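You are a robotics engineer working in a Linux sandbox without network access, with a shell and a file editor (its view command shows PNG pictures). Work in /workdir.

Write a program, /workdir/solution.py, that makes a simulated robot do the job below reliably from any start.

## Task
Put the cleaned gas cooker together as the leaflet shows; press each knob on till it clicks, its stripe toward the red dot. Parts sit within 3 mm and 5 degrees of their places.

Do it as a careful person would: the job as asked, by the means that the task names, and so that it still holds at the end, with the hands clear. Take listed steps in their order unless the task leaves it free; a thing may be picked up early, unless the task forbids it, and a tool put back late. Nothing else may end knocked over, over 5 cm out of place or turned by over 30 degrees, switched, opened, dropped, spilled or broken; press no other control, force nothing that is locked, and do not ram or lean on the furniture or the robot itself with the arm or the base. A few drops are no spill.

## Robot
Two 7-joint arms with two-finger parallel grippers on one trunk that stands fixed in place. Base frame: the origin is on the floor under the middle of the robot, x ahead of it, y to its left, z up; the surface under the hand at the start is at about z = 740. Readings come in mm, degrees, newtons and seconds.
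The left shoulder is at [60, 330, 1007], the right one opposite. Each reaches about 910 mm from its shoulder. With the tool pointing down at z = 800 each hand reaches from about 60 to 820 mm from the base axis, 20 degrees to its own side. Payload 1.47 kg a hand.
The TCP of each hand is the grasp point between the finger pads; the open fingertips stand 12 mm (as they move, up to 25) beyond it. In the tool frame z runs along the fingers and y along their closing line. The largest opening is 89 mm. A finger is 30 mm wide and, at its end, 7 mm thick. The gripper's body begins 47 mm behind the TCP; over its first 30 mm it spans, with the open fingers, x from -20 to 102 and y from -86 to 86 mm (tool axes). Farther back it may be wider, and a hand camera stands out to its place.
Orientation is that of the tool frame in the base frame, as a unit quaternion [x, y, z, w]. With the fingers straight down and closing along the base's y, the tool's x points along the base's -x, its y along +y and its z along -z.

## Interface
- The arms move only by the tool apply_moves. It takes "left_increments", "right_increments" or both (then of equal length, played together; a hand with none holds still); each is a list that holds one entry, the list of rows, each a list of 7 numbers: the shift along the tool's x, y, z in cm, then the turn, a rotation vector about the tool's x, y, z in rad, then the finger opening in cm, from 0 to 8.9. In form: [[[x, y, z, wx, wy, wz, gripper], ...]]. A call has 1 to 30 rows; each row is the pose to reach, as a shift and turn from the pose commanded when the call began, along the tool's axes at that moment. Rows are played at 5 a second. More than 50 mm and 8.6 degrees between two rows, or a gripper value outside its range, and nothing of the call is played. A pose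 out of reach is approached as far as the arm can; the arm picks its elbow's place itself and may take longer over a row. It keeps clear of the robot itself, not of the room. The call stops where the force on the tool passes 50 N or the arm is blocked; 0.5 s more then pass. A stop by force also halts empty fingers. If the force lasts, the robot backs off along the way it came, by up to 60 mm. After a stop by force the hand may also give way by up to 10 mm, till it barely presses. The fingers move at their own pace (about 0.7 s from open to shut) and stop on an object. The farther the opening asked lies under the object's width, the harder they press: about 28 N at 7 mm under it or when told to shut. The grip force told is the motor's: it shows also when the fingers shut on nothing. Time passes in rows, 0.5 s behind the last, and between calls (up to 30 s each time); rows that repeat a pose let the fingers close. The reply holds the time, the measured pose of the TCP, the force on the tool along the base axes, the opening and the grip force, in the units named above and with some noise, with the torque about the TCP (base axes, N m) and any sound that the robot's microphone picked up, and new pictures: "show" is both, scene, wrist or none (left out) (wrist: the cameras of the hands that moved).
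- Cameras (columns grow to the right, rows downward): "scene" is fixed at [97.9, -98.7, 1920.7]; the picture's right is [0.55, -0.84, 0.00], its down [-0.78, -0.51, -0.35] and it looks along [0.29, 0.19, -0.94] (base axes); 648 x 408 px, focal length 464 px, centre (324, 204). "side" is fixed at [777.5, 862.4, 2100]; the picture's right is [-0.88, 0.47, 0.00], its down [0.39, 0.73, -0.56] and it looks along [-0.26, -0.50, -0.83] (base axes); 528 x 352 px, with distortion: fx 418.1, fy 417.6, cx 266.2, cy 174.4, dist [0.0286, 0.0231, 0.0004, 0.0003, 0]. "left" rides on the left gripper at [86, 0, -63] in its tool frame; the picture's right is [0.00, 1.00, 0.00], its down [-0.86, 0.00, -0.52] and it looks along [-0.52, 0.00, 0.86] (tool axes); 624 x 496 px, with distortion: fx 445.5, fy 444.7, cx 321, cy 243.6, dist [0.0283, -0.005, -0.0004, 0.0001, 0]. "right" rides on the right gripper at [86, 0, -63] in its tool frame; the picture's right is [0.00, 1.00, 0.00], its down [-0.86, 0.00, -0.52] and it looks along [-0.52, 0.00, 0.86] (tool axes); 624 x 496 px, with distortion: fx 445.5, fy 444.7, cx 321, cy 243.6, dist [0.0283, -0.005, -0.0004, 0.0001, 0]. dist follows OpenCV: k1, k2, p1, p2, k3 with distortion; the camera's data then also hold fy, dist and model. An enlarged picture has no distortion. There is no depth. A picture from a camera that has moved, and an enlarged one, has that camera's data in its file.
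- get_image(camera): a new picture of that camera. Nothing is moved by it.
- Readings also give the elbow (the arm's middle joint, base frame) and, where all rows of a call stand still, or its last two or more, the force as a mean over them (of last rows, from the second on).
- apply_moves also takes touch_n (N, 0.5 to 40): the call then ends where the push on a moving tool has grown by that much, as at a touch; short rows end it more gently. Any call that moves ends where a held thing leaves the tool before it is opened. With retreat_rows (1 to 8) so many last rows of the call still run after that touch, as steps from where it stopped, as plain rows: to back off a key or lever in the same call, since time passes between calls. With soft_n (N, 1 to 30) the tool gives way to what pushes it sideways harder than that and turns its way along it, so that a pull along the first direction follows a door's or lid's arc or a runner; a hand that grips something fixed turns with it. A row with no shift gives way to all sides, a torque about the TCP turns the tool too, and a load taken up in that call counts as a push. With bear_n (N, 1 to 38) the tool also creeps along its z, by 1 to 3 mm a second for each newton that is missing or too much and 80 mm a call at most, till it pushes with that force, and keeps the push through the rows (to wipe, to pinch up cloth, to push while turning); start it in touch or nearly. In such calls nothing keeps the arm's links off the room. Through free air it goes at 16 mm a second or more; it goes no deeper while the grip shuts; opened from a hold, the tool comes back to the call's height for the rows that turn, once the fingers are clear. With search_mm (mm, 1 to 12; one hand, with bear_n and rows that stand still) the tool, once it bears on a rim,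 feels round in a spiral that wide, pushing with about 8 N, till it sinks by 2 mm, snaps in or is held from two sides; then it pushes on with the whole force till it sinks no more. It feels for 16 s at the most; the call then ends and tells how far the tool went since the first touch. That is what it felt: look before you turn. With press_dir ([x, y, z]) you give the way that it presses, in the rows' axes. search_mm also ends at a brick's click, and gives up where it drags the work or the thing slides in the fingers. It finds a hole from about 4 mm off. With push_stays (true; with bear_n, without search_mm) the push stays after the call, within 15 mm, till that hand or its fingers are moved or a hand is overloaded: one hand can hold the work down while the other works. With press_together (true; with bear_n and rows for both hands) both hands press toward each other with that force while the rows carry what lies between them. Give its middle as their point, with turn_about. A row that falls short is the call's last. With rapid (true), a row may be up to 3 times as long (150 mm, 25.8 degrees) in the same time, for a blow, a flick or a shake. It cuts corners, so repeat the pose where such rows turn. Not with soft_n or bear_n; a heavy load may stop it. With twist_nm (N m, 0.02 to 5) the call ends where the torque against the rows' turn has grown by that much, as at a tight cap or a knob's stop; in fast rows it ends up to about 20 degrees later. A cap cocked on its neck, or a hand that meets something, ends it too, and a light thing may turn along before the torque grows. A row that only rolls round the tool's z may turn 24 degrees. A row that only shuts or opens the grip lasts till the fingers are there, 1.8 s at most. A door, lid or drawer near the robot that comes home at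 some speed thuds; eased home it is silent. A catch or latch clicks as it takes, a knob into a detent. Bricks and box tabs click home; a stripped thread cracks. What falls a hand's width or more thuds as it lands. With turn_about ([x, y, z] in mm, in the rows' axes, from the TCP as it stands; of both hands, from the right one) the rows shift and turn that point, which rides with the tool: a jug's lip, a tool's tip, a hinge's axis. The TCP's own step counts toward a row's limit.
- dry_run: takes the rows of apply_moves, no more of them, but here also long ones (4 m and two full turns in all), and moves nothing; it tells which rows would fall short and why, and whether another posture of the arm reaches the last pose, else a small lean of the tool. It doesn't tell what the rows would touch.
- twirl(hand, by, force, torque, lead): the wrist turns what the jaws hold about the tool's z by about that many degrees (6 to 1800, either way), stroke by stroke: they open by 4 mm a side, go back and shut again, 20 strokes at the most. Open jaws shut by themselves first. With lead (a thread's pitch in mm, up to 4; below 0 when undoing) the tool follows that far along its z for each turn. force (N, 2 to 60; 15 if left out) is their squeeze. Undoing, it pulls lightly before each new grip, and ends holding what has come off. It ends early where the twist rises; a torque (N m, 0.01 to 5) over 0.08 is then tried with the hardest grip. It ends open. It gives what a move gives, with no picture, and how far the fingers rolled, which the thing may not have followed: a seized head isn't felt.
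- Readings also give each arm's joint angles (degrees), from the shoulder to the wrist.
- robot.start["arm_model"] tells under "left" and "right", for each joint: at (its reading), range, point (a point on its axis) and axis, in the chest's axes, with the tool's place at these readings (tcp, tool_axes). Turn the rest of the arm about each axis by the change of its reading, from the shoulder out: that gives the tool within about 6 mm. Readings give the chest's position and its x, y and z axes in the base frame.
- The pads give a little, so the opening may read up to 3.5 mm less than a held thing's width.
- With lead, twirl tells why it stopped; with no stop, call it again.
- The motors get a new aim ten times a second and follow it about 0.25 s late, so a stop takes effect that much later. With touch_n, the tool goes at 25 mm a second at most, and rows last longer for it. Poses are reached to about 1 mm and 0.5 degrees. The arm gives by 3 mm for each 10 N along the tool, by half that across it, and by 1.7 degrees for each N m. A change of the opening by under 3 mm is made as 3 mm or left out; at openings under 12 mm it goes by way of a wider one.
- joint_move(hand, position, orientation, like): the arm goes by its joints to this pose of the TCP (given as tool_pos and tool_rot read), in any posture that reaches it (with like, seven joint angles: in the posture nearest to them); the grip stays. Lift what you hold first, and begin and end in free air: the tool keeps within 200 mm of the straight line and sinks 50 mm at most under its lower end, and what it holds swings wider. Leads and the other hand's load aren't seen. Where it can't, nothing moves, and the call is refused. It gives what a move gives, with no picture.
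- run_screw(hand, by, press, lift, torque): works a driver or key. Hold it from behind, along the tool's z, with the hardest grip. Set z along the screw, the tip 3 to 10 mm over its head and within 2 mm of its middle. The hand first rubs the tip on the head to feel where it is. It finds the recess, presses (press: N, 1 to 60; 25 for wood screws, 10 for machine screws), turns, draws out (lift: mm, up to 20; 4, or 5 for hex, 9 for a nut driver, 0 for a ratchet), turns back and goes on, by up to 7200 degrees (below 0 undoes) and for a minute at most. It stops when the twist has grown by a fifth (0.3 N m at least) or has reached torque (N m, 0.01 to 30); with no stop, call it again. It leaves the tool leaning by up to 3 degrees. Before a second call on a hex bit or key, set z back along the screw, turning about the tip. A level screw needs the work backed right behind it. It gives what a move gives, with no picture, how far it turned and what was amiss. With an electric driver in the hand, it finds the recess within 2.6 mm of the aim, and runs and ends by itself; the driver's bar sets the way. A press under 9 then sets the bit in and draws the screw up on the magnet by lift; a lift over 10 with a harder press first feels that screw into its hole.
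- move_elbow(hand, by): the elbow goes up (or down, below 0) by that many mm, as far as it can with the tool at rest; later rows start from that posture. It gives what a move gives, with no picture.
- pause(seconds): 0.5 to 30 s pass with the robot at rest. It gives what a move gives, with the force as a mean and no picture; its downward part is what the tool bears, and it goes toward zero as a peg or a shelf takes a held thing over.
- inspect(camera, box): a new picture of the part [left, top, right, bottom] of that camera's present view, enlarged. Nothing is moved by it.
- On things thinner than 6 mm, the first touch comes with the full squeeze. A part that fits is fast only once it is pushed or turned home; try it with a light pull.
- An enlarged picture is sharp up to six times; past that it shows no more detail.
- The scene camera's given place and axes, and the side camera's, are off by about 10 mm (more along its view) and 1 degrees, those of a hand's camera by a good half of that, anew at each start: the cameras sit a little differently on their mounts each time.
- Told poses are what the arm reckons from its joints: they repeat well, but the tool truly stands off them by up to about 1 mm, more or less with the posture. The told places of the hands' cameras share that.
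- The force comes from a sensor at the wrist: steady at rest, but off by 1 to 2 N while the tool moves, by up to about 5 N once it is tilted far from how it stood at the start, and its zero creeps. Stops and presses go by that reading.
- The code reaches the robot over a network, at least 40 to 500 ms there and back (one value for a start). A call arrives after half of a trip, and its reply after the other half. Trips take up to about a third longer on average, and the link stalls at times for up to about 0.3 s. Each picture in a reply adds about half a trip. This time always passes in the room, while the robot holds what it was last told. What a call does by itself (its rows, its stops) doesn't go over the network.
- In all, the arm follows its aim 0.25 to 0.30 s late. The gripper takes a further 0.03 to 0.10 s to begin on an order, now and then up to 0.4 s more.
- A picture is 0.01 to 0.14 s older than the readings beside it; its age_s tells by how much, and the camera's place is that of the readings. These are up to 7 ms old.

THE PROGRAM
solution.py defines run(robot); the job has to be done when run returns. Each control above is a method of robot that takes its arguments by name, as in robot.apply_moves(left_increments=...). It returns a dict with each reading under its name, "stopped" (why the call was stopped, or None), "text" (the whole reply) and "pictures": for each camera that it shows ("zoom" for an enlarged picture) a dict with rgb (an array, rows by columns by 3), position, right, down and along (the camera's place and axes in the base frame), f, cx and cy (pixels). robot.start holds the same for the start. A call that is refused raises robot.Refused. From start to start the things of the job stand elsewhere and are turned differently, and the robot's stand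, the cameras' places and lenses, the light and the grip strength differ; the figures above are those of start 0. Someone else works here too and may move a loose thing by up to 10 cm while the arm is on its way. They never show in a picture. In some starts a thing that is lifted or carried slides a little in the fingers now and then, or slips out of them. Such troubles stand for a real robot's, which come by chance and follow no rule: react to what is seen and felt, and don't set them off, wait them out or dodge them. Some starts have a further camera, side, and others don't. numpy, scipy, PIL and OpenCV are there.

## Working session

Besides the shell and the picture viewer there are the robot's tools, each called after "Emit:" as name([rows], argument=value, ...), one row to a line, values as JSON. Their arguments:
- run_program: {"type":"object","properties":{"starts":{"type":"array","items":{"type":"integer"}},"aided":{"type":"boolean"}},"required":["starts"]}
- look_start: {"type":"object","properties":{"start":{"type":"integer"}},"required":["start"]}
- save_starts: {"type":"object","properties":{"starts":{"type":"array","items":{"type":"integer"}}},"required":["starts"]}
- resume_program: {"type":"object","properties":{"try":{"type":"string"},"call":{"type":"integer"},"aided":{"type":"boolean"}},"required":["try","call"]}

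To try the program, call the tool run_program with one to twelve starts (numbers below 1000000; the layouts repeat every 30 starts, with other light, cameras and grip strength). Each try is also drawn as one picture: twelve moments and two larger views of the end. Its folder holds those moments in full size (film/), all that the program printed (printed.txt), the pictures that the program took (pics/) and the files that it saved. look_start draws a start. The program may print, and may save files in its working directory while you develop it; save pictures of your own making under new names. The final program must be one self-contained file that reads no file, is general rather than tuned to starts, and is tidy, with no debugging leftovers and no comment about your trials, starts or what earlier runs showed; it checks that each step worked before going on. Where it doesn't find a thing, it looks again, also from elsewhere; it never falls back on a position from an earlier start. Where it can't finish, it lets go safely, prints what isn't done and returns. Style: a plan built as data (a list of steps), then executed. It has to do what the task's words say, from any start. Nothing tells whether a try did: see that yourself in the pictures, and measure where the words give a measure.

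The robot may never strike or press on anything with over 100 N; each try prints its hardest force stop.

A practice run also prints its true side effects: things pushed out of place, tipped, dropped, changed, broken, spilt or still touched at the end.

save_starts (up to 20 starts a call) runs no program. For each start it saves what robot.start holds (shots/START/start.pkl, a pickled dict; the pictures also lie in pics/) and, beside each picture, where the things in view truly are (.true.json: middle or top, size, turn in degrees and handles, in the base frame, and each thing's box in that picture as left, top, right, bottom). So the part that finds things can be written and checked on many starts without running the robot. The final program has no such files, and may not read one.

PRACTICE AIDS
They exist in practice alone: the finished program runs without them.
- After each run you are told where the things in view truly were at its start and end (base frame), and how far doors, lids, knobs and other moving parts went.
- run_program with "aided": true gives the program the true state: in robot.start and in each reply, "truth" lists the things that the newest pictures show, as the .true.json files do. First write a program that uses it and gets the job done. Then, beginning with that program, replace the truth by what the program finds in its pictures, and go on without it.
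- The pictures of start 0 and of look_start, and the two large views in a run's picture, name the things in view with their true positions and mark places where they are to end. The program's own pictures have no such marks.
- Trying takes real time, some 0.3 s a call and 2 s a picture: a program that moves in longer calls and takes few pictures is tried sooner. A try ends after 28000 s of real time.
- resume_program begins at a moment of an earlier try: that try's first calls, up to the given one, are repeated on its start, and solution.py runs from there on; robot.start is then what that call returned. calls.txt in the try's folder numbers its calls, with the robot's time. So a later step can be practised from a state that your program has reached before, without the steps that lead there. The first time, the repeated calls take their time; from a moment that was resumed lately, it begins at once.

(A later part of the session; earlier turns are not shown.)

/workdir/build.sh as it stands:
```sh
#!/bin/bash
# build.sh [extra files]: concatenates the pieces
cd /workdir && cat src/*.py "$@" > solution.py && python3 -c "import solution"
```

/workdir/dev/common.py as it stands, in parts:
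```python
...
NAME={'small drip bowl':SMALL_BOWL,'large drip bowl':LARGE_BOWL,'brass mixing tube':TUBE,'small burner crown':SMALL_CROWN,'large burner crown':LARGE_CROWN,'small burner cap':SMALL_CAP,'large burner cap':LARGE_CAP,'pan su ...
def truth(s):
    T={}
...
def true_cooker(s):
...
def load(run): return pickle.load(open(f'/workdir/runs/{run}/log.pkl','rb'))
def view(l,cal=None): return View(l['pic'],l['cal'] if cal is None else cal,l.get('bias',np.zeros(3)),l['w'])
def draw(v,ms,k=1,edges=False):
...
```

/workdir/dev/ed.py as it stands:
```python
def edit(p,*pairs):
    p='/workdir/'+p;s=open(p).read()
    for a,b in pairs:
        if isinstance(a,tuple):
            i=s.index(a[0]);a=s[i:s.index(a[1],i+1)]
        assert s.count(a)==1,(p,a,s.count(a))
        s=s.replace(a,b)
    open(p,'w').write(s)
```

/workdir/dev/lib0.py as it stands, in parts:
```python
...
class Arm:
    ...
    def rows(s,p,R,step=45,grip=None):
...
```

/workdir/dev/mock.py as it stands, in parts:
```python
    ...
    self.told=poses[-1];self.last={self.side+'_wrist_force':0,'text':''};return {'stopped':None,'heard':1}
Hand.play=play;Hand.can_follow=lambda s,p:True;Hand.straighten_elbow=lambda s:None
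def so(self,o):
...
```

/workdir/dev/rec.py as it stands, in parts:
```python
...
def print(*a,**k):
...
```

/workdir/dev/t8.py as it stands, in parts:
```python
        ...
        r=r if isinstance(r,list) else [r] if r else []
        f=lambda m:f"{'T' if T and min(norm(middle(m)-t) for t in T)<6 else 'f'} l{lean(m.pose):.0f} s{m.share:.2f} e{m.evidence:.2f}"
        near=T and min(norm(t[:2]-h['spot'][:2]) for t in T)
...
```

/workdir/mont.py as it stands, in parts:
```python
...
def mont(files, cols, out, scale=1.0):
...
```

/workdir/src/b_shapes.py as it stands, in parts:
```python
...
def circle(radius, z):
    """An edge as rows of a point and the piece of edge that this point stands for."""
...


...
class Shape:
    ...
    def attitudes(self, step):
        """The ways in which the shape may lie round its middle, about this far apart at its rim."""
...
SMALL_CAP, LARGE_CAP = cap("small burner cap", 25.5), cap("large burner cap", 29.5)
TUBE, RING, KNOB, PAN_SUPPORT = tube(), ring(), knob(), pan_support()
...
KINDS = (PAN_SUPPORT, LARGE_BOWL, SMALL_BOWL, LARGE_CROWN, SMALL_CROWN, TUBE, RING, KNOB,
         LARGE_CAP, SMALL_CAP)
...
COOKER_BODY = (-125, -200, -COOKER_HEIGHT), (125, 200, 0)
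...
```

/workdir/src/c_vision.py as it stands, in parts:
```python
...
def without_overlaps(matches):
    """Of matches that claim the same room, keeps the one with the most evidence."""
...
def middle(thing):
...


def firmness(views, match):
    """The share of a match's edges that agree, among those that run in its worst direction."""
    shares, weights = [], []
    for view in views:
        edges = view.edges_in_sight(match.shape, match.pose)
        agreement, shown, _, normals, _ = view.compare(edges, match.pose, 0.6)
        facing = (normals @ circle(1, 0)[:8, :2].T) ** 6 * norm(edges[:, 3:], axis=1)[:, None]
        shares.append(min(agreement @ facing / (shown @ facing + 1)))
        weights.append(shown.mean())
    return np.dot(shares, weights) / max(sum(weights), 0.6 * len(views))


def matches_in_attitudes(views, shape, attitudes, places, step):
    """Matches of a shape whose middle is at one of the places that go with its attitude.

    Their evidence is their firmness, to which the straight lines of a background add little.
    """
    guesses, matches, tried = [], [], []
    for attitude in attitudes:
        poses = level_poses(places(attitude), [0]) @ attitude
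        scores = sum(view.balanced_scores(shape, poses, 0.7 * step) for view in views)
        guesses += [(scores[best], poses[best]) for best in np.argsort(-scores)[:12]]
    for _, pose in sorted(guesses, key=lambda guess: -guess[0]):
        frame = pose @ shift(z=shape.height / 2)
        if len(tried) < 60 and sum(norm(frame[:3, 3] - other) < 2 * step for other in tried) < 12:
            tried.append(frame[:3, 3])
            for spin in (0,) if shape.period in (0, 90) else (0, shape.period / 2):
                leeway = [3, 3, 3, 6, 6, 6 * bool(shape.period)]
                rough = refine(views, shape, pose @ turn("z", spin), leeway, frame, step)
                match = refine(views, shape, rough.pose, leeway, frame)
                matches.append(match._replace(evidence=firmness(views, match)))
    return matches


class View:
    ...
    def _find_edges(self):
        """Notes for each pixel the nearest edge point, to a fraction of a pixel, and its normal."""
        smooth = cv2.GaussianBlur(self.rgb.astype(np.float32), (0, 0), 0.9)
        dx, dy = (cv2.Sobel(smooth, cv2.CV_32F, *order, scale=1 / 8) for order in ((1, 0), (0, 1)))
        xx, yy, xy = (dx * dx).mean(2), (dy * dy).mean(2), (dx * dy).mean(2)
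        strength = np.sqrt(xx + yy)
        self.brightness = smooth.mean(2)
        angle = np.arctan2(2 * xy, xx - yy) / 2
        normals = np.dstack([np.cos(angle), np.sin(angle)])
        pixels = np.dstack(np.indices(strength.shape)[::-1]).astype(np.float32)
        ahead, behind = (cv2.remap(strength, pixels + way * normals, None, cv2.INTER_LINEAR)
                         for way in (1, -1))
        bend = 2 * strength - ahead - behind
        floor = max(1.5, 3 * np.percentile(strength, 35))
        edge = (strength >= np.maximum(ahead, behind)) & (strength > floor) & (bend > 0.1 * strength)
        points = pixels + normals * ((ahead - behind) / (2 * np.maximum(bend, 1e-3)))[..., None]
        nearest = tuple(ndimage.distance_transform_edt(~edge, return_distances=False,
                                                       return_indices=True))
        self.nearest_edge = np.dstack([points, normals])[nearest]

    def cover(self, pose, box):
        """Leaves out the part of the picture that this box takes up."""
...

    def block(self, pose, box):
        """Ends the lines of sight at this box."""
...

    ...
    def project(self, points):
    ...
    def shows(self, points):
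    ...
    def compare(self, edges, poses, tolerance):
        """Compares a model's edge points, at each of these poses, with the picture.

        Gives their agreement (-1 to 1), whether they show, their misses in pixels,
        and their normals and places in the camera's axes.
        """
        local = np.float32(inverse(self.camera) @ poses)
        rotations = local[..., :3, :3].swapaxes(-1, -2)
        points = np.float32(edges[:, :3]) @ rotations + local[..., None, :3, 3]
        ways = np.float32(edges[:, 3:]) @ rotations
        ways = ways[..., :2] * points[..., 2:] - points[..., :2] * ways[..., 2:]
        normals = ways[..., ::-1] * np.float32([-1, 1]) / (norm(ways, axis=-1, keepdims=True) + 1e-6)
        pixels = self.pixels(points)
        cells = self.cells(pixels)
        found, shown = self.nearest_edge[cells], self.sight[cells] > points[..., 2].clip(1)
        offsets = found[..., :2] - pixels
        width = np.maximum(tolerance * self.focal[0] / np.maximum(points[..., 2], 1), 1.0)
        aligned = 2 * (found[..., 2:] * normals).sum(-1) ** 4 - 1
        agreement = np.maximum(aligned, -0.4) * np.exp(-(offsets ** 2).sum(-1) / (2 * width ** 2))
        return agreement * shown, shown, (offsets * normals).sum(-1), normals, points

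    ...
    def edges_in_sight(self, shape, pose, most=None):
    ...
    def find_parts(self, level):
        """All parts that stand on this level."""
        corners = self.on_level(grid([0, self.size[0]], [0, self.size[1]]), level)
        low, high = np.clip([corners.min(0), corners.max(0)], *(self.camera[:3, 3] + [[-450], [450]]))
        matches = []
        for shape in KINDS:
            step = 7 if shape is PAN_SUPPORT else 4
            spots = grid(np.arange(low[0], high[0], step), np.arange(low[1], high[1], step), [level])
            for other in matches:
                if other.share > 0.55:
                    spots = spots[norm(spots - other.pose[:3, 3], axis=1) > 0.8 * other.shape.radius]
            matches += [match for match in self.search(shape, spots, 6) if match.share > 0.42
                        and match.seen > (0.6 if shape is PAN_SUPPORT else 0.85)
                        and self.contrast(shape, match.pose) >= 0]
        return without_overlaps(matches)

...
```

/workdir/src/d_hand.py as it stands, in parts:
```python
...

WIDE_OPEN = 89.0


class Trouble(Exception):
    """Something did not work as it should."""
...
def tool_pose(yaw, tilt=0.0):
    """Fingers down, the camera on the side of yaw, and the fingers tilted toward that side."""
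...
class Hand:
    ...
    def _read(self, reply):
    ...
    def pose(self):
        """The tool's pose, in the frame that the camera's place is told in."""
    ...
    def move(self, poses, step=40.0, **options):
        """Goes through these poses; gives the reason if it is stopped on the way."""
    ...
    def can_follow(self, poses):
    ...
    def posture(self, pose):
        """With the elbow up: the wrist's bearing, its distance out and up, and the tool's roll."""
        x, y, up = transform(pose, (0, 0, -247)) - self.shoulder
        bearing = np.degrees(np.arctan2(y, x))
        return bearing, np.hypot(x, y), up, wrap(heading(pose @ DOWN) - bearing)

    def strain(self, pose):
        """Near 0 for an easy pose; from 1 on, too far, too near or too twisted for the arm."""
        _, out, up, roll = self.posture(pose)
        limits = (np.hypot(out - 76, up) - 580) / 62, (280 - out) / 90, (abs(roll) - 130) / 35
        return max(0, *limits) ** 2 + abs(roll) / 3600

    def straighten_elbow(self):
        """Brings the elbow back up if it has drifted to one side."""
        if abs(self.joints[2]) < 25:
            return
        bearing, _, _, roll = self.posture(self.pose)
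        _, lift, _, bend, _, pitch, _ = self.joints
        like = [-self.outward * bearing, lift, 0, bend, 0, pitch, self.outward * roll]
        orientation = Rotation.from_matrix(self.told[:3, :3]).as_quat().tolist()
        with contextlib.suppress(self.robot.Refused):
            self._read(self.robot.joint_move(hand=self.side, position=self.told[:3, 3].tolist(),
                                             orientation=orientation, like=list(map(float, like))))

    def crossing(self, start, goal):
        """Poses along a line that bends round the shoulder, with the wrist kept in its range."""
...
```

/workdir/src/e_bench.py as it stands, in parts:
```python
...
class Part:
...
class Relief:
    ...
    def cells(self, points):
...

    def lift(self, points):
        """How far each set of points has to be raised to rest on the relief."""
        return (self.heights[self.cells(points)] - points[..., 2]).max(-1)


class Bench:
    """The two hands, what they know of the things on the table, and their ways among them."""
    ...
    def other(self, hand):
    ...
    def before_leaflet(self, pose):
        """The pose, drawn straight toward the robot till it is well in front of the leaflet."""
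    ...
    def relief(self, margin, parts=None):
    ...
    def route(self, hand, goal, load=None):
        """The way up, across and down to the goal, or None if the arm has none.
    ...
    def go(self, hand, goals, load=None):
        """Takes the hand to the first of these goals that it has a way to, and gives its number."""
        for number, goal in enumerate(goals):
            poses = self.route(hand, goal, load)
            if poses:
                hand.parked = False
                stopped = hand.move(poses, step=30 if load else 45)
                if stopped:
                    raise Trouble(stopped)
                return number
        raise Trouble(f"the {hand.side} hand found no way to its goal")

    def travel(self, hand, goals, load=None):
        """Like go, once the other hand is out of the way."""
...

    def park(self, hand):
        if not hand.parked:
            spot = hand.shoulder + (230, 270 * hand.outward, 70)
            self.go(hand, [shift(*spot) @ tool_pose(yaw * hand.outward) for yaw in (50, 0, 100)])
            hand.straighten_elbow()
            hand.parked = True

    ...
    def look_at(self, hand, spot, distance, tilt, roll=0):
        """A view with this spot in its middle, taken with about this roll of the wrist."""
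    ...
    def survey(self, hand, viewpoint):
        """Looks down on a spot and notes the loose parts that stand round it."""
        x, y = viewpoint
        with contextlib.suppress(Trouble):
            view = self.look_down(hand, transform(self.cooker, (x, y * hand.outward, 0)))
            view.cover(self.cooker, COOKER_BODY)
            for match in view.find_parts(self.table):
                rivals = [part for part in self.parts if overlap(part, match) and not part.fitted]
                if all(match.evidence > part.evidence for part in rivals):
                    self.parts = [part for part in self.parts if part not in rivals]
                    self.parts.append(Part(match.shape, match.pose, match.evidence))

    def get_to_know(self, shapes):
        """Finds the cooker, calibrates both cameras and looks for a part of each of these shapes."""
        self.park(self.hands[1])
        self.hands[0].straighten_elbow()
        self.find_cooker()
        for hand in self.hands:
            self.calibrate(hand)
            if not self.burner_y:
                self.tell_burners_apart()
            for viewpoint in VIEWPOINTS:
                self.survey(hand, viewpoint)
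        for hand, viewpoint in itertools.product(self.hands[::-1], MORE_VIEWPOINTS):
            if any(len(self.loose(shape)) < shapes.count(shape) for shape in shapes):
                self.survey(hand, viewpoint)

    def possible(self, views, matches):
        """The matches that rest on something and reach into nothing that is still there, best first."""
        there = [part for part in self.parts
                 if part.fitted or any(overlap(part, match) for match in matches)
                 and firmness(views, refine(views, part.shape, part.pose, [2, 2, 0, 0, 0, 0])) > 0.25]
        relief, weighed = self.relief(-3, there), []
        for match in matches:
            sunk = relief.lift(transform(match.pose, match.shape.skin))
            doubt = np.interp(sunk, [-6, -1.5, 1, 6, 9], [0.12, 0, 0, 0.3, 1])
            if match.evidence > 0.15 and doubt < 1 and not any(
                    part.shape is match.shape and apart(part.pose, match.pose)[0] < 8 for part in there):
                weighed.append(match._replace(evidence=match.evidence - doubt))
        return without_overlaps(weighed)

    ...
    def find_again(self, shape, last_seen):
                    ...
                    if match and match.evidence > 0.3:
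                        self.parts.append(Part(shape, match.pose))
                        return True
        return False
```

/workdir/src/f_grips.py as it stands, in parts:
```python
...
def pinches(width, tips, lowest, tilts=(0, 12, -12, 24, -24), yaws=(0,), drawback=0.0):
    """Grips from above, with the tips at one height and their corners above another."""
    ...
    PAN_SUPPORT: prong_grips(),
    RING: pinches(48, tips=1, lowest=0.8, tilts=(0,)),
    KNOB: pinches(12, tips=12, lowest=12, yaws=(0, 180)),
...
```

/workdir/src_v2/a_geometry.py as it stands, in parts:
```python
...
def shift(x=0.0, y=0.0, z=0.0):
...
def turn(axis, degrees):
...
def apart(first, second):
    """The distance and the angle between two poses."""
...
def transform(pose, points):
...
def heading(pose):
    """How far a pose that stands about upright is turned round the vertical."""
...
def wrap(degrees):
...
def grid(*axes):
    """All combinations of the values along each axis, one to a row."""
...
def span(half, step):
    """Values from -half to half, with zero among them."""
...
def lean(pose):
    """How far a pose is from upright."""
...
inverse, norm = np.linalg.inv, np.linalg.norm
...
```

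View /workdir/v/a.png

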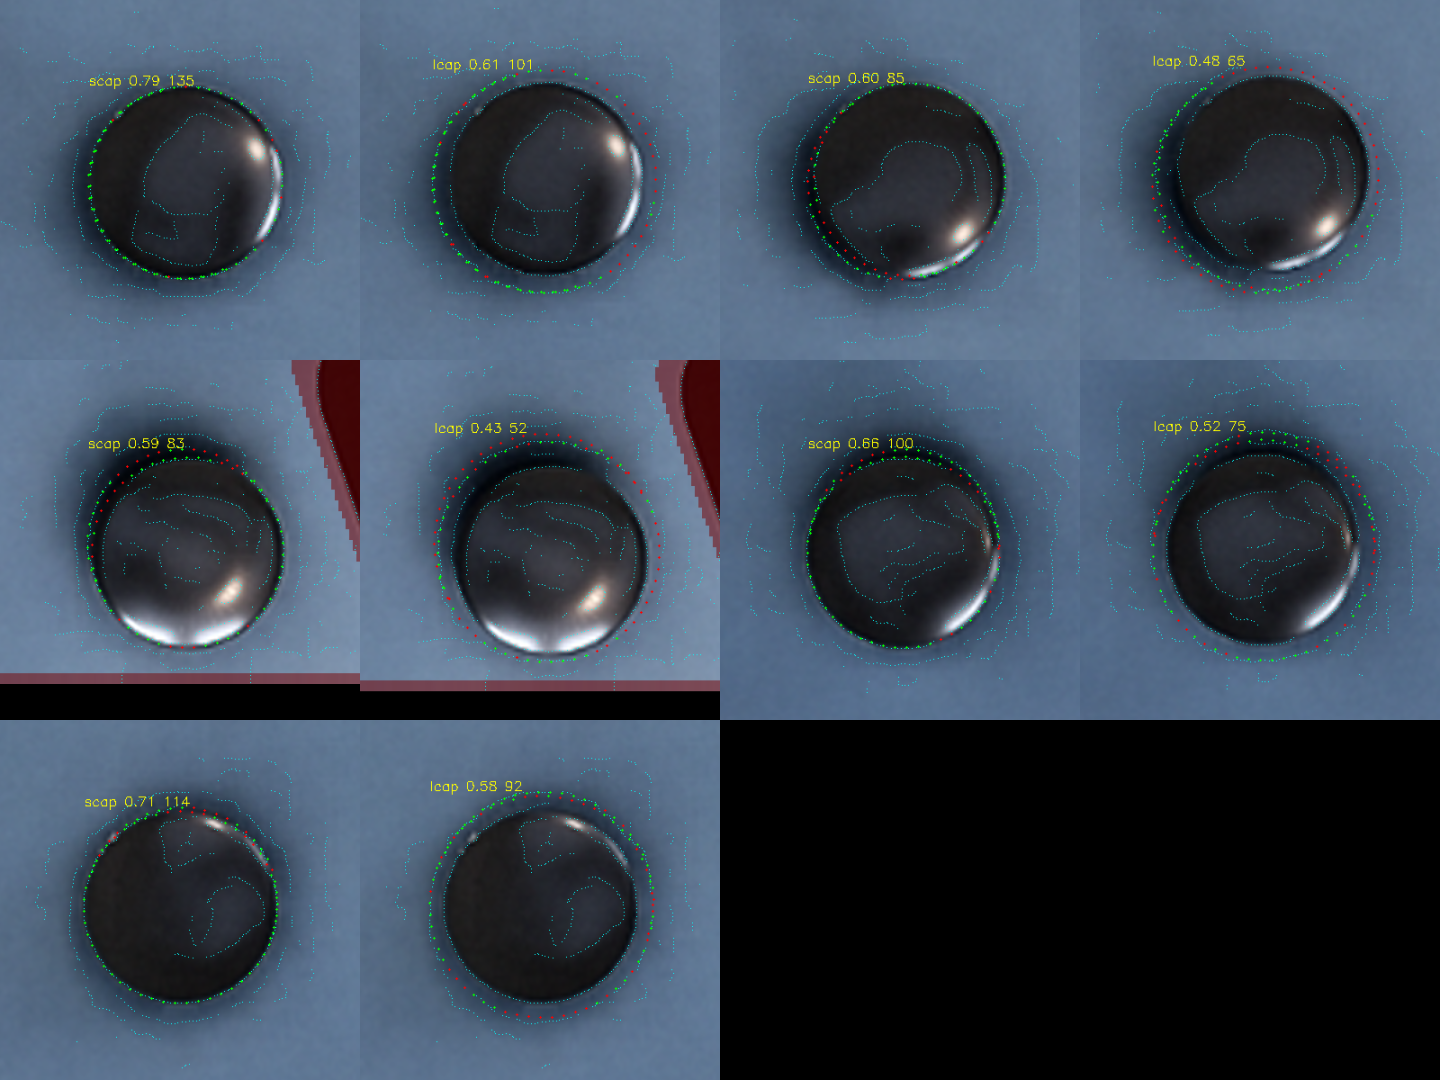

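```bash
cd /workdir/dev && cat > t4.py <<'EOF'
# survey test on recorded runs
from common import *
import multiprocessing as mp
def one(r):
    s=int(r.split('start')[1]);L=load(r);T=truth(s);ck=true_cooker(s);rows=[];msg=[]
    for i,l in enumerate(L):
        if not ('survey' in l['by'] or (l['by'][1]=='look_down' and l['by'][2]=='run') or l['by'][2]=='look_down' and l['by'][3]=='survey'): continue
        v=view(l);v.cover(ck,COOKER_BODY)
        ms=v.find_parts(740.)
        for m in ms:
            d=[(norm(m.pose[:2,3]-t['centre'][:2]),wrap(heading(m.pose)-t['yaw']-90)) for t in T if NAME.get(t['name']) is m.shape]
            ok=min(d)[0]<6
            if ok and m.shape is KNOB and abs(min(d)[1])>10: msg.append(f'knobyaw {s}#{i}')
            rows.append((m.shape.name,ok,m.share,m.evidence,s,i,min(d)[0]))
        for t in T:
            k=NAME.get(t['name'])
            if k and v.shows(np.array(t['centre'])+circle(k.radius,0)[:,:3]).mean()>0.9 and not any(m.shape is k and norm(m.pose[:2,3]-t['centre'][:2])<6 for m in ms):
                msg.append(f"{s}#{i} {k.name.split()[-1]}")
    return rows,msg
if __name__=='__main__':
    runs=sys.argv[1:] or [f'014_start{s}' for s in range(4)]+[f'016_start{s}' for s in range(4,12)]+[f'017_start{s}' for s in range(12,16)]
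    res=mp.Pool(2).map(one,runs,1);rows=sum((r for r,_ in res),[]);print('missed:',*sum((m for _,m in res),[]),sep='; ')
    for k in KINDS:
        g=np.array([(*r[2:4],r[6]) for r in rows if r[0]==k.name and r[1]]).reshape(-1,3)
        print(k.name,len(g),'share',np.percentile(g[:,0],[0,10,50]),'err',g[:,2].max().round(1),'false',sorted([(round(float(r[2]),2),round(r[3]),r[4],r[5]) for r in rows if r[0]==k.name and not r[1]])[::-1][:5])
EOF
export OMP_NUM_THREADS=1 OPENBLAS_NUM_THREADS=1; time python3 t4.py
python3 - <<'EOF'
from ed import edit
edit('src/c_vision.py',
('''        """Notes for each pixel the nearest edge point, to a fraction of a pixel, and its normal."""''',
'''        """Notes for each pixel the nearest edge point, its normal and how far it is to be trusted."""'''),
('''        self.nearest_edge = np.dstack([points, normals])[nearest]''',
'''        trust = np.minimum(5 * strength / (cv2.dilate(strength, np.ones((11, 11))) + 1e-3), 1)
        self.nearest_edge = np.dstack([points, normals, trust])[nearest]'''),
("(found[..., 2:] * normals)","(found[..., 2:4] * normals)"),
("return agreement * shown, shown,","return agreement * found[..., 4] * shown, shown,"),
("                if other.share > 0.55:","                if other.share > 0.55 and other.shape is not LARGE_CAP:"))
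EOF
time python3 t4.py
```

```text
missed:; 0#21 support; knobyaw 7#9; 11#9 ring; 15#20 cap; 15#23 cap; 15#24 cap; 15#26 cap
pan support 50 share [0.43 0.63 0.7 ] err 4.7 false [(0.49, 528, 0, 21), (0.46, 286, 6, 20)]
large drip bowl 28 share [0.85 0.86 0.88] err 2.6 false []
small drip bowl 28 share [0.83 0.85 0.89] err 2.3 false []
large burner crown 27 share [0.55 0.58 0.67] err 2.4 false []
small burner crown 24 share [0.53 0.57 0.65] err 2.2 false []
mixing tube 53 share [0.54 0.59 0.68] err 2.6 false []
knob ring 62 share [0.43 0.46 0.55] err 4.5 false [(0.54, 113, 15, 19), (0.51, 109, 3, 19), (0.51, 108, 15, 21), (0.49, 103, 9, 22), (0.47, 95, 2, 19)]
knob 66 share [0.52 0.66 0.74] err 3.2 false []
large burner cap 23 share [0.43 0.62 0.67] err 4.2 false [(0.61, 101, 15, 20), (0.58, 91, 15, 26), (0.48, 64, 15, 23), (0.45, 49, 7, 21), (0.44, 46, 15, 9)]
small burner cap 19 share [0.55 0.59 0.74] err 2.0 false []
Still running in the background as job /tmp/bash_jobs.1000/e5048f5047b0 (pid 4081).
real	7m28.586s
user	12m26.148s
sys	0m2.762s
```

```bash
tail -11 /tmp/bash_jobs.1000/e5048f5047b0/stdout; cd /workdir/dev; cat > t10.py <<'EOF'
from common import *
for r in sorted(glob.glob('/workdir/runs/01[467]_*')):
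    r=r.split('/')[-1];L=load(r);last={'left':0,'right':0};out=[]
    for i,l in enumerate(L):
        q=l['q'];s=l['side'];o=1 if s=='left' else -1
        w=transform(l['told'],(0,0,-247));sh=np.array([60,330*o,1007])
        bad=abs(q[2])>55
        if bad and not last[s]: out.append(f"#{i}{s[0]} q3={q[2]:.0f} q1={q[0]:.0f} out={norm((w-sh)[:2]):.0f} up={w[2]-1007:.0f} oth={norm(w-sh*(1,-1,1)):.0f} {l['by'][2][:6]}")
        last[s]=bad
    print(r[4:],*out,sep=' | ')
EOF
python3 t10.py
```

```text
missed:; 0#21 support; knobyaw 7#9; 9#21 ring; 11#9 ring; 11#9 knob; 12#9 knob
pan support 49 share [0.43 0.63 0.7 ] err 4.6 false [(0.49, 529, 0, 21), (0.47, 437, 4, 10)]
large drip bowl 28 share [0.85 0.86 0.87] err 2.6 false []
small drip bowl 28 share [0.83 0.85 0.89] err 2.3 false []
large burner crown 27 share [0.55 0.58 0.67] err 2.4 false []
small burner crown 24 share [0.53 0.57 0.65] err 2.2 false []
mixing tube 53 share [0.54 0.59 0.68] err 2.6 false []
knob ring 61 share [0.42 0.45 0.54] err 4.5 false [(0.5, 97, 15, 19), (0.46, 90, 3, 19), (0.46, 88, 9, 22), (0.44, 80, 15, 21)]
knob 64 share [0.52 0.65 0.74] err 3.0 false []
large burner cap 23 share [0.43 0.62 0.67] err 4.2 false [(0.43, 46, 15, 9)]
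small burner cap 23 share [0.44 0.55 0.73] err 4.7 false [(0.56, 75, 2, 19)]
start0 | #71l q3=56 q1=-32 out=497 up=136 oth=682 insert
start1
start2 | #74r q3=111 q1=-58 out=482 up=49 oth=367 attemp
start3 | #12r q3=62 q1=-24 out=470 up=208 oth=574 get_to | #14r q3=64 q1=-19 out=584 up=124 oth=648 get_to
start10 | #15r q3=74 q1=-41 out=465 up=140 oth=592 calibr | #36l q3=64 q1=-58 out=467 up=236 oth=789 scan | #41l q3=64 q1=-62 out=329 up=23 oth=722 pick | #84r q3=56 q1=-23 out=575 up=165 oth=724 still_
start11 | #54l q3=76 q1=-93 out=457 up=236 oth=866 scan | #99l q3=65 q1=-45 out=385 up=133 oth=630 examin
start4 | #15r q3=70 q1=-18 out=497 up=140 oth=479 calibr | #26l q3=72 q1=-84 out=454 up=113 oth=891 examin | #61l q3=56 q1=-31 out=487 up=100 oth=666 pick | #83l q3=107 q1=-100 out=457 up=102 oth=743 insert
start5 | #22l q3=-59 q1=14 out=289 up=-16 oth=905 pick | #79l q3=56 q1=-32 out=438 up=116 oth=637 insert
start6 | #16r q3=63 q1=-16 out=451 up=116 oth=470 calibr | #18r q3=60 q1=-5 out=500 up=204 oth=458 calibr | #22l q3=-76 q1=13 out=292 up=-15 oth=934 pick | #37l q3=127 q1=-61 out=506 up=58 oth=266 pick
start7 | #14r q3=57 q1=-12 out=526 up=124 oth=542 calibr
start8 | #12r q3=65 q1=-20 out=463 up=208 oth=524 calibr | #14r q3=65 q1=-15 out=567 up=125 oth=579 calibr | #92l q3=57 q1=-14 out=574 up=166 oth=639 still_
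start9 | #9l q3=-56 q1=80 out=398 up=204 oth=704 calibr | #14r q3=66 q1=-13 out=432 up=209 oth=458 calibr | #16r q3=72 q1=-14 out=525 up=124 oth=470 calibr | #55r q3=-74 q1=38 out=334 up=95 oth=918 examin | #58r q3=-58 q1=38 out=228 up=111 oth=789 examin | #61r q3=-57 q1=26 out=211 up=113 oth=806 examin | #64r q3=-96 q1=82 out=381 up=8 oth=836 pick | #67r q3=-64 q1=-13 out=230 up=101 oth=894 examin | #73r q3=-56 q1=-2 out=219 up=98 oth=863 examin | #78r q3=-61 q1=49 out=214 up=93 oth=732 examin | #81r q3=-74 q1=41 out=332 up=97 oth=916 examin | #84r q3=-61 q1=42 out=229 up=107 oth=788 examin | #95r q3=71 q1=-59 out=414 up=82 oth=707 pick | #107l q3=56 q1=-10 out=325 up=49 oth=502 pick
start12 | #16r q3=59 q1=-24 out=383 up=115 oth=546 calibr | #22r q3=136 q1=-63 out=475 up=-16 oth=207 pick | #52r q3=89 q1=-66 out=484 up=237 oth=609 scan | #62l q3=76 q1=-66 out=394 up=65 oth=711 examin | #66l q3=68 q1=-33 out=332 up=34 oth=597 attemp | #77l q3=69 q1=-67 out=369 up=86 oth=747 examin | #83l q3=60 q1=-68 out=379 up=235 oth=730 scan | #87l q3=62 q1=-62 out=366 up=44 oth=760 pick | #94l q3=78 q1=-41 out=484 up=234 oth=609 scan | #130l q3=74 q1=-7 out=522 up=104 oth=390 insert | #164r q3=136 q1=-76 out=625 up=45 oth=208 pick | #167l q3=-104 q1=133 out=520 up=21 oth=732 fit
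start13 | #14r q3=64 q1=-38 out=497 up=124 oth=677 calibr | #21r q3=56 q1=-57 out=538 up=275 oth=960 look_d | #57r q3=102 q1=-89 out=507 up=235 oth=695 scan | #75r q3=-113 q1=96 out=266 up=-54 oth=777 pick | #79l q3=79 q1=-36 out=279 up=20 oth=545 pick | #84l q3=65 q1=-19 out=589 up=176 oth=675 examin | #107r q3=-71 q1=69 out=442 up=75 oth=804 examin | #125l q3=60 q1=-43 out=559 up=209 oth=853 examin | #148r q3=70 q1=-59 out=432 up=234 oth=635 scan | #165r q3=125 q1=-83 out=585 up=49 oth=398 pick
start14 | #17r q3=75 q1=-23 out=461 up=139 oth=449 calibr | #39l q3=56 q1=-11 out=459 up=57 oth=476 pick | #41l q3=74 q1=-31 out=513 up=235 oth=618 scan | #63l q3=66 q1=-22 out=585 up=157 oth=679 examin | #74r q3=64 q1=-11 out=441 up=53 oth=528 fit | #82l q3=56 q1=-23 out=569 up=236 oth=750 scan | #86l q3=72 q1=-37 out=557 up=153 oth=735 examin | #89l q3=71 q1=-22 out=591 up=171 oth=685 examin | #92l q3=70 q1=-51 out=531 up=168 oth=807 examin | #97l q3=67 q1=-34 out=560 up=159 oth=735 examin | #107l q3=96 q1=-89 out=511 up=235 oth=707 scan | #128l q3=57 q1=-40 out=508 up=235 oth=777 scan | #166l q3=61 q1=-54 out=422 up=234 oth=714 scan | #172r q3=78 q1=-25 out=456 up=-78 oth=606 attemp | #173l q3=-114 q1=101 out=419 up=-80 oth=880 fit | #181l q3=-65 q1=89 out=414 up=235 oth=758 scan | #194l q3=77 q1=-46 out=341 up=72 oth=576 examin | #203l q3=116 q1=-93 out=504 up=164 oth=630 still_
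start15 | #13r q3=58 q1=8 out=569 up=210 oth=451 calibr | #42r q3=58 q1=-47 out=372 up=237 oth=627 scan | #58l q3=68 q1=-54 out=441 up=236 oth=683 scan | #64l q3=62 q1=-16 out=529 up=129 oth=544 insert | #78l q3=80 q1=-61 out=468 up=235 oth=597 scan | #82l q3=62 q1=-47 out=444 up=235 oth=692 scan | #84l q3=63 q1=-14 out=403 up=235 oth=410 scan | #91l q3=62 q1=-74 out=384 up=235 oth=739 scan | #93l q3=73 q1=-72 out=444 up=235 oth=690 scan | #95l q3=69 q1=-87 out=440 up=236 oth=878 scan | #122r q3=68 q1=-31 out=420 up=236 oth=452 scan | #139r q3=173 q1=-102 out=668 up=44 oth=192 pick
```

```bash
cd /workdir && python3 - <<'EOF'
import pickle
s=pickle.load(open('shots/0/start.pkl','rb'))
print([j['range'] for j in s['arm_model']['left']['joints']] if 'joints' in s['arm_model']['left'] else s['arm_model']['left'])
EOF
cat > dev/e8.py <<'EOF'

def run(robot):
    b=Bench(robot);l,r=b.hands
    b.park(r);b.park(l)
    def up(h):
        q=list(h.joints);t=h.last['time_s'];p=h.pose
        h._read(robot.move_elbow(hand=h.side,by=400))
        print(' elbow',np.round(q),'->',np.round(h.joints),round(h.last['time_s']-t,1),np.round(apart(p,h.pose),1),h.last['stopped'])
    for y in (330,260):
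      for out in (230,200,185,170,155,140,120):
        x=60+np.sqrt(out**2-(330-y)**2)
        ok=[l.can_follow(l.crossing(l.pose,shift(x,y,900)@tool_pose(yaw))+[shift(x,y,z)@tool_pose(yaw) for z in (850,800,765)]) for yaw in (0,90,-90)]
        print(y,out,ok)
    for x,y in ((300,200),(260,260)):
        b.travel(r,[shift(x,y,900)@tool_pose(70)]);up(r)
        b.go(r,[shift(450,-100,950)@tool_pose(30)]);up(r)
    for roll in (105,-105,115,0,-115):
        b.look_at(l,np.array([450,250,770.]),330,15,roll);up(l)
EOF
./build.sh dev/rec.py dev/e8.py
```

```text
{'at': [78.32, -32.76, -45.48, 121.59, -22.88, 83.24, -139.33], 'range': [[-175.0, 175.0], [-116.0, 118.0], [-175.0, 175.0], [-3.0, 181.0], [-175.0, 175.0], [-95.0, 178.0], [-175.0, 175.0]], 'point': [[60.0, 330.0, 0.0], [60.0, 330.0, 0.0], [27.9, 485.3, 246.4], [70.8, 462.5, 266.3], [355.0, 258.5, 297.0], [355.0, 258.5, 297.0], [412.7, 209.1, 200.0]], 'axis': [[0.0, 0.0, -1.0], [0.9793, 0.2025, 0.0], [0.1096, -0.5299, -0.8409], [0.5652, 0.7292, -0.3859], [-0.7539, 0.6464, 0.1174], [0.651, 0.7591, 0.0002], [-0.0004, 0.0, 1.0]], 'slides': [False, False, False, False, False, False, False], 'tcp': [412.8, 209.1, 50.2], 'tool_axes': [[-1.0, -0.0009, -0.0004], [-0.0009, 1.0, 0.0], [0.0004, 0.0, -1.0]]}
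```

Emit:
run_program(starts=[15])

```text
start 15: the program ran to its end; ended at 104 s after 87 calls; force stops 0; side effects: none; picture: runs/018_start15/film.png
truly, at the start (base frame, mm): small drip bowl middle [272.0, 449.0, 747.0], turned -94.0 degrees; brass mixing tube middle [550.0, 556.0, 756.0], turned 136.0 degrees; small burner crown middle [412.0, -379.0, 753.0], turned 98.0 degrees; small burner cap middle [297.0, -395.0, 748.0], turned -147.0 degrees; pan support middle [572.0, 426.0, 770.0], turned -6.0 degrees; chrome knob ring middle [270.0, 311.0, 744.0], turned 43.0 degrees; large drip bowl middle [388.0, -198.0, 747.0], turned -74.0 degrees; brass mixing tube middle [240.0, -101.0, 756.0], turned 4.0 degrees; large burner crown middle [294.0, 585.0, 753.0], turned 3.0 degrees; large burner cap middle [413.0, 434.0, 748.0], turned -178.0 degrees; pan support middle [692.0, -254.0, 770.0], turned -76.0 degrees; chrome knob ring middle [237.0, -24.0, 744.0], turned -5.0 degrees; gas knob middle [240.0, 161.0, 753.0], turned -89.0 degrees; gas knob middle [288.0, 42.0, 753.0], turned 29.0 degrees; two-ring gas cooker middle [455.0, 100.0, 782.0], turned -90.0 degrees; gas cooker leaflet middle [771.0, 71.0, 873.0], turned -89.0 degrees
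truly, at the end (base frame, mm): small drip bowl middle [272.0, 449.0, 747.0], turned -94.0 degrees; brass mixing tube middle [550.0, 556.0, 756.0], turned 136.0 degrees; small burner crown middle [412.0, -379.0, 753.0], turned 98.0 degrees; small burner cap middle [297.0, -395.0, 748.0], turned -147.0 degrees; pan support middle [572.0, 426.0, 770.0], turned -6.0 degrees; chrome knob ring middle [270.0, 311.0, 744.0], turned 43.0 degrees; large drip bowl middle [388.0, -198.0, 747.0], turned -74.0 degrees; brass mixing tube middle [240.0, -101.0, 756.0], turned 4.0 degrees; large burner crown middle [294.0, 585.0, 753.0], turned 3.0 degrees; large burner cap middle [413.0, 434.0, 748.0], turned -178.0 degrees; pan support middle [692.0, -254.0, 770.0], turned -76.0 degrees; chrome knob ring middle [237.0, -24.0, 744.0], turned -5.0 degrees; gas knob middle [240.0, 161.0, 753.0], turned -89.0 degrees; gas knob middle [288.0, 42.0, 753.0], turned 29.0 degrees; two-ring gas cooker middle [455.0, 100.0, 782.0], turned -90.0 degrees; gas cooker leaflet middle [771.0, 71.0, 873.0], turned -89.0 degrees
330 230 [True, True, True]
330 200 [True, True, True]
330 185 [True, True, True]
330 170 [False, False, False]
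330 155 [False, False, False]
330 140 [False, False, False]
330 120 [False, False, False]
260 230 [True, True, True]
260 200 [True, True, True]
260 185 [True, False, True]
260 170 [False, False, False]
260 155 [False, False, False]
260 140 [False, False, False]
260 120 [False, False, False]
 elbow [-72. -37. 125.  94.  33.  67. -24.] -> [-103.  -25.  166.   95.    7.   60.   -9.] 1.6 [0.4 0.1] None
 elbow [-93.   4. 124. 122.  -3.  60.   3.] -> [-93.   4. 124. 122.  -3.  60.   3.] 0.9 [0.1 0. ] None
 elbow [-86. -37. 148.  81.  20.  67. -10.] -> [-93. -35. 159.  82.  13.  66.  -6.] 1.1 [0.2 0. ] None
 elbow [-89.   4. 121. 122.  -4.  60.   3.] -> [-89.   4. 121. 122.  -4.  60.   3.] 0.9 [0.1 0. ] None
 elbow [-49. -26.  56. 124.   7.  72.  95.] -> [-29. -17.  41. 125.  -4.  72. 104.] 1.5 [0.3 0. ] None
 elbow [  23.  -13.  -15.  124.   11.   74. -111.] -> [  23.  -13.  -15.  124.   11.   74. -111.] 1.2 [0. 0.] None
 elbow [-29. -15.  40. 123.  -4.  75. 115.] -> [  8. -11.   8. 123. -12.  76. 122.] 1.7 [0.1 0. ] None
 elbow [ 27. -22. -14. 137.  -8.  50.   6.] -> [ 27. -22. -14. 137.  -8.  50.   6.] 1.1 [0. 0.] None
 elbow [  58.  -17.  -46.  123.    2.   75. -113.] -> [  38.  -13.  -28.  123.    8.   76. -118.] 1.4 [0.1 0. ] None
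```

```bash
cd /workdir/dev && python3 - <<'EOF'
from ed import edit
edit('src/d_hand.py',
('''        limits = (np.hypot(out - 76, up) - 580) / 62, (280 - out) / 90, (abs(roll) - 130) / 35
''','''        across = norm(transform(pose, WRIST) - self.shoulder + (0, 660 * self.outward, 0))
        limits = ((np.hypot(out - 76, up) - 580) / 62, (280 - out) / 90, (420 - across) / 190,
                  (abs(roll) - 130) / 35)
'''),
("transform(pose, (0, 0, -247)) - self.shoulder","transform(pose, WRIST) - self.shoulder"),
("WIDE_OPEN = 89.0\n","WIDE_OPEN = 89.0\nWRIST = 0, 0, -247\n"),
(("    def straighten_elbow","        orientation ="),
'''    def unwind(self):
        """Takes a twist out of the shoulder's joints; the hand has to be in free air."""
        _, lift, twist, bend, _, pitch, _ = self.joints
        if abs(twist) < 25:
            return
        bearing, _, _, roll = self.posture(self.pose)
        like = [-self.outward * bearing, lift * np.cos(np.radians(twist)), 0, bend, 0, pitch,
                self.outward * roll]
'''))
edit('src/e_bench.py',
(("        for number, goal in enumerate(goals):","    def park(self"),
'''        for second_try in (False, True):
            if second_try:
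                self.unwind_aloft(hand)
            for number, goal in enumerate(goals):
                poses = self.route(hand, goal, load)
                if poses:
                    hand.parked = False
                    if stopped := hand.move(poses, step=30 if load else 45):
                        raise Trouble(stopped)
                    return number
        raise Trouble(f"the {hand.side} hand found no way to its goal")

    def unwind_aloft(self, hand):
        aloft = shift(z=max(0, self.table + 300 - hand.pose[2, 3])) @ self.before_leaflet(hand.pose)
        poses = abs(hand.joints[2]) > 25 and self.route(hand, aloft)
        if poses and not hand.move(poses):
            hand.unwind()

    def travel(self, hand, goals, load=None):
        """Like go, once the other hand is out of the way and this one's joints have room to turn."""
        self.park(self.other(hand))
        if not load and max(abs(hand.joints[0]), abs(hand.joints[2])) > 120:
            self.unwind_aloft(hand)
        return self.go(hand, goals, load)

'''),
("            hand.straighten_elbow()\n","            hand.unwind()\n"),
("self.hands[0].straighten_elbow()","self.hands[0].unwind()"),
(("        relief, weighed = self.relief(-3, there), []","        return without_overlaps(weighed)"),
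'''        narrow, wide, weighed = self.relief(-3, there), self.relief(3, there), []
        for match in matches:
            skin = transform(match.pose, match.shape.skin)
            doubt = max(0.06 * (narrow.lift(skin) - 1), min(0.04 * (-wide.lift(skin) - 1.5), 0.25), 0)
            known = any(part.shape is match.shape and norm((part.pose - match.pose)[:2, 3]) < 8
                        and norm((part.pose - match.pose)[:3, 3]) < 14 for part in there)
            if match.evidence > 0.15 and doubt < 0.45 and not known:
                weighed.append(match._replace(evidence=match.evidence - doubt))
'''),
('''                        self.parts.append(Part(shape, match.pose))
                        return True''','''                        self.parts = [part for part in self.parts
                                      if part.fitted or norm(middle(part) - middle(match)) > 10]
                        self.parts.append(Part(shape, match.pose))
                        return True'''))
edit('src/f_grips.py',("    RING: pinches(48, tips=1, lowest=0.8, tilts=(0,)),","    RING: pinches(48, 1, 0.8, tilts=(0,)) + pinches(48, 1, 0.8, (8, -8), drawback=2),"))
edit('dev/mock.py',("Hand.straighten_elbow=lambda s:None","Hand.unwind=lambda s:None"))
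EOF
cat > t11.py <<'EOF'
# best match near a given spot: t11.py RUN i,j shape x y z
from common import *
run,idx,s=sys.argv[1],eval(sys.argv[2]),eval(sys.argv[3]);spot=np.array(sys.argv[4:7],float);L=load(run)
vs=[view(L[i]) for i in idx];ck=true_cooker(int(run.split('start')[1]))
for v in vs: v.block(ck,COOKER_BODY)
ms=matches_in_attitudes(vs,s,list(s.attitudes(6)),lambda a:spot+grid(span(2.5,2.5),span(2.5,2.5),span(2.5,2.5)),2.5)
ms.sort(key=lambda m:-m.evidence)
for m in ms[:3]: print(middle(m),m.pose[:3,2],round(m.share,2),round(m.evidence,2),[round(firmness([v],m),2) for v in vs])
m=ms[0];ims=[];k=3 if s.radius<40 else 1
for v in vs:
    c=v.project(middle(m)).astype(int)*k;a=draw(v,[m],k,edges=True);ims.append(cv2.copyMakeBorder(a,200,200,200,200,0)[c[1]:c[1]+400,c[0]:c[0]+400] if k>1 else a)
mont(ims,len(ims),sys.argv[7],0.9 if k>1 else 0.77)
EOF
python3 t11.py 017_start15 122,123,127,128 RING 321 0 764 /workdir/v/b.png; python3 t11.py 017_start13 134,135,136 PAN_SUPPORT 662 -318 800 /workdir/v/c.png; python3 -c "
import cv2,numpy as np
b,c=cv2.imread('/workdir/v/b.png'),cv2.imread('/workdir/v/c.png');w=min(b.shape[1],c.shape[1]);cv2.imwrite('/workdir/v/a.png',np.vstack([b[:,:w],c[:,:w]]))"
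```

```text
[319.43   0.79 764.82] [ 0.99 -0.14 -0.  ] 0.51 0.18 [np.float64(-0.07), np.float64(0.42), np.float64(-0.13), np.float64(0.48)]
[319.8    0.89 764.54] [ 0.95 -0.26 -0.19] 0.27 0.17 [np.float64(0.09), np.float64(0.33), np.float64(-0.03), np.float64(0.27)]
[321.19   0.87 767.14] [ 0.98 -0.14 -0.16] 0.32 0.14 [np.float64(0.02), np.float64(0.2), np.float64(-0.04), np.float64(0.35)]
[ 661.98 -316.92  800.86] [ 0.06 -0.43  0.9 ] 0.59 0.48 [np.float64(0.49), np.float64(0.37), np.float64(0.59)]
[ 661.98 -316.9   800.82] [ 0.06 -0.42  0.9 ] 0.59 0.48 [np.float64(0.5), np.float64(0.36), np.float64(0.59)]
[ 662.02 -316.95  800.77] [ 0.06 -0.43  0.9 ] 0.6 0.48 [np.float64(0.5), np.float64(0.36), np.float64(0.59)]
```

View /workdir/v/a.png

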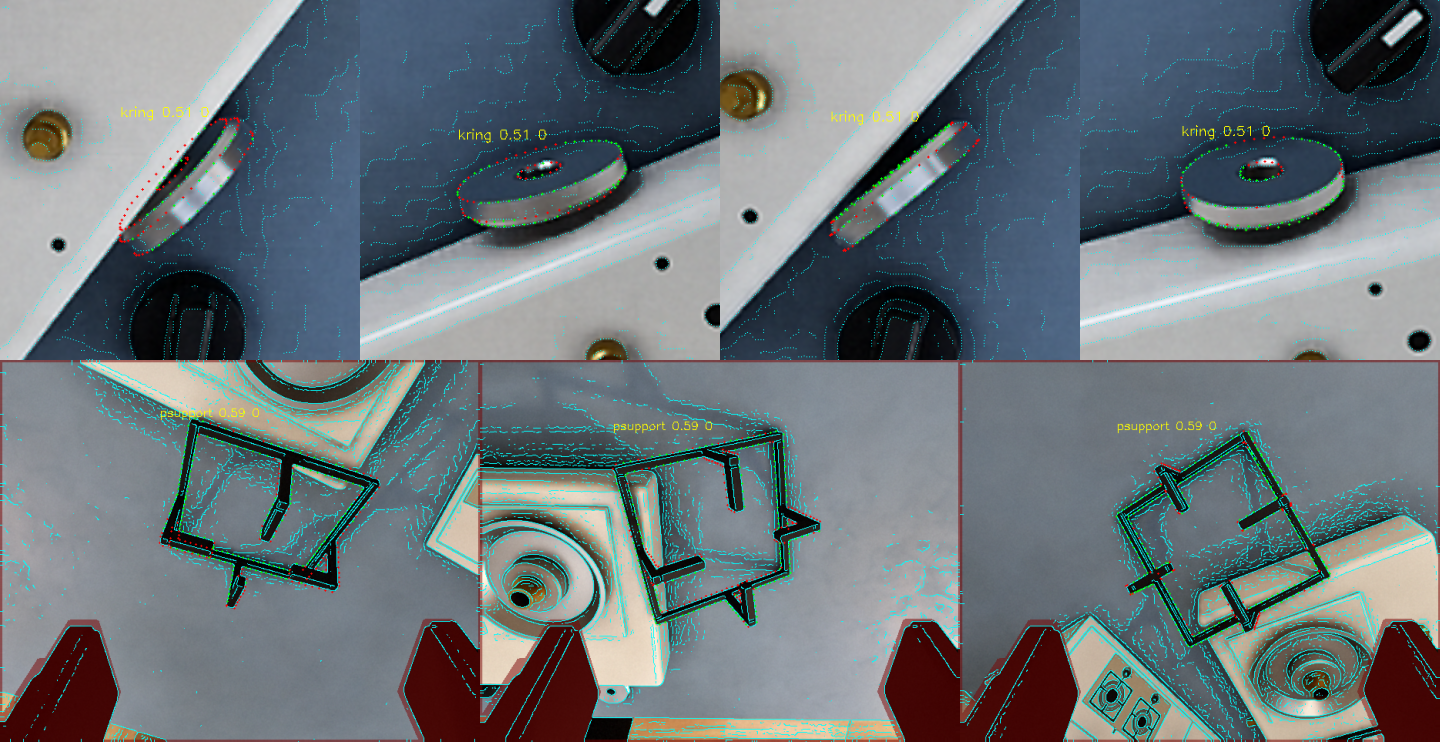

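```bash
cd /workdir/dev && python3 - <<'EOF'
from ed import edit
edit('src/c_vision.py',
(("    shares, weights = [], []","def matches_in_attitudes"),
'''    totals = np.array([0, 0.2 * match.shape.radius * len(views)])
    for view in views:
        edges = view.edges_in_sight(match.shape, match.pose)
        agreement, shown, _, normals, _ = view.compare(edges, match.pose, 0.6)
        facing = (normals @ circle(1, 0)[:8, :2].T) ** 6 * norm(edges[:, 3:], axis=1)[:, None]
        totals += min(zip(agreement @ facing, shown @ facing), key=lambda pair: pair[0] / (pair[1] + 1))
    return totals[0] / totals[1]


'''))
edit('src/e_bench.py',
("max(0.06 * (narrow.lift(skin) - 1), min(0.04 * (-wide.lift(skin) - 1.5), 0.25), 0)",
 "max(0.06 * (sunk - 0.5), min(0.04 * (afloat - 1.5), 0.25), 0)"),
("            doubt = max(","            sunk, afloat = np.percentile(narrow.depths(skin), 96), -wide.lift(skin)\n            doubt = max("),
('''    def lift(self, points):''','''    def depths(self, points):
        return self.heights[self.cells(points)] - points[..., 2]

    def lift(self, points):'''),
("        return (self.heights[self.cells(points)] - points[..., 2]).max(-1)","        return self.depths(points).max(-1)"))
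edit('dev/t8.py',("e{m.evidence:.2f}","e{m.evidence:.2f}"),("{'T' if T and min(norm(middle(m)-t) for t in T)<6 else 'f'} l{lean(m.pose):.0f} s{m.share:.2f}","{'T' if T and min(norm(middle(m)-t) for t in T)<7 else 'f'} l{lean(m.pose):.0f}"))
EOF
export OMP_NUM_THREADS=1 OPENBLAS_NUM_THREADS=1 && (timeout 570 python3 t8.py 017_start15:58,61,84,87,91,93,95,98,102,105,123,128,135,138 016_start9:54,57,66,69,75 015_start1:62,64,72,74,80,82,104,137,149 > /tmp/a.txt 2>&1 &  timeout 570 python3 t8.py 017_start13:25,47,50,58,61,64,68,74,82,87,90,133,136,149,152 > /tmp/b.txt 2>&1; wait); cat /tmp/a.txt /tmp/b.txt
```

```text
start15 58 sc 2 tube d2 | f l1 e0.37 17s
start15 61 ex 3 tube d5 | T l0 e0.72 1s
start15 84 sc 2 cap d389 | f l29 e0.38 27s
start15 87 ex 3 cap d377 | f l170 e0.18 11s
start15 91 sc 2 cap d18 |  44s
start15 93 sc 2 cap d116 |  47s
start15 95 sc 2 cap d123 | T l59 e0.39 47s
start15 98 ex 3 cap d2 | T l59 e0.54 17s
start15 102 sc 2 cap d719 | f l22 e0.37 38s
start15 105 ex 3 cap d725 | f l3 e0.38 17s
start15 123 sc 2 ring d11 | f l5 e0.15 16s
start15 128 sc 2 ring d68 | T l93 e0.23 17s
start15 135 sc 2 ring d101 | f l168 e0.31 20s
start15 138 ex 3 ring d2 | f l53 e0.26 9s
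start9 54 sc 2 crown d161 |  31s
start9 57 ex 3 crown d160 |  15s
start9 66 sc 2 crown d224 |  29s
start9 69 ex 3 crown d365 |  12s
start9 75 ex 3 crown d355 |  15s
start1 62 sc 2 cap d38 | T l53 e0.16 33s
start1 64 ex 2 cap d0 | T l53 e0.58 8s
start1 72 sc 2 cap d52 | T l2 e0.50 1s
start1 74 ex 2 cap d1 | T l1 e0.63 1s
start1 80 sc 2 cap d1 | T l2 e0.45 42s
start1 82 ex 2 cap d2 | T l2 e0.53 0s
start1 104 sc 2 ring d42 |  16s
start1 137 sc 2 ring d13 |  18s
start1 149 sc 2 ring d11 | f l23 e0.09 18s
start13 25 sc 2 bowl d37 | T l56 e0.56 30s
start13 47 sc 2 tube d73 | T l87 e0.25 18s
start13 50 ex 3 tube d0 | T l91 e0.40 7s
start13 58 sc 2 tube d15 | f l155 e0.17 | T l95 e0.16 18s
start13 61 ex 3 tube d11 | f l168 e0.16 8s
start13 64 ex 3 tube d5 | T l105 e0.42 8s
start13 68 sc 2 tube d86 | f l170 e0.22 | T l70 e0.18 16s
start13 74 ex 3 tube d1 | T l72 e0.43 8s
start13 82 sc 2 crown d320 | f l136 e0.26 45s
start13 87 sc 2 crown d260 | f l157 e0.17 40s
start13 90 ex 3 crown d260 | f l179 e0.17 18s
start13 133 sc 2 support d46 | T l28 e0.26 155s
start13 136 ex 3 support d3 | T l26 e0.45 163s
start13 149 sc 2 ring d9 | T l174 e0.31 19s
start13 152 ex 3 ring d2 | T l1 e0.54 1s
```

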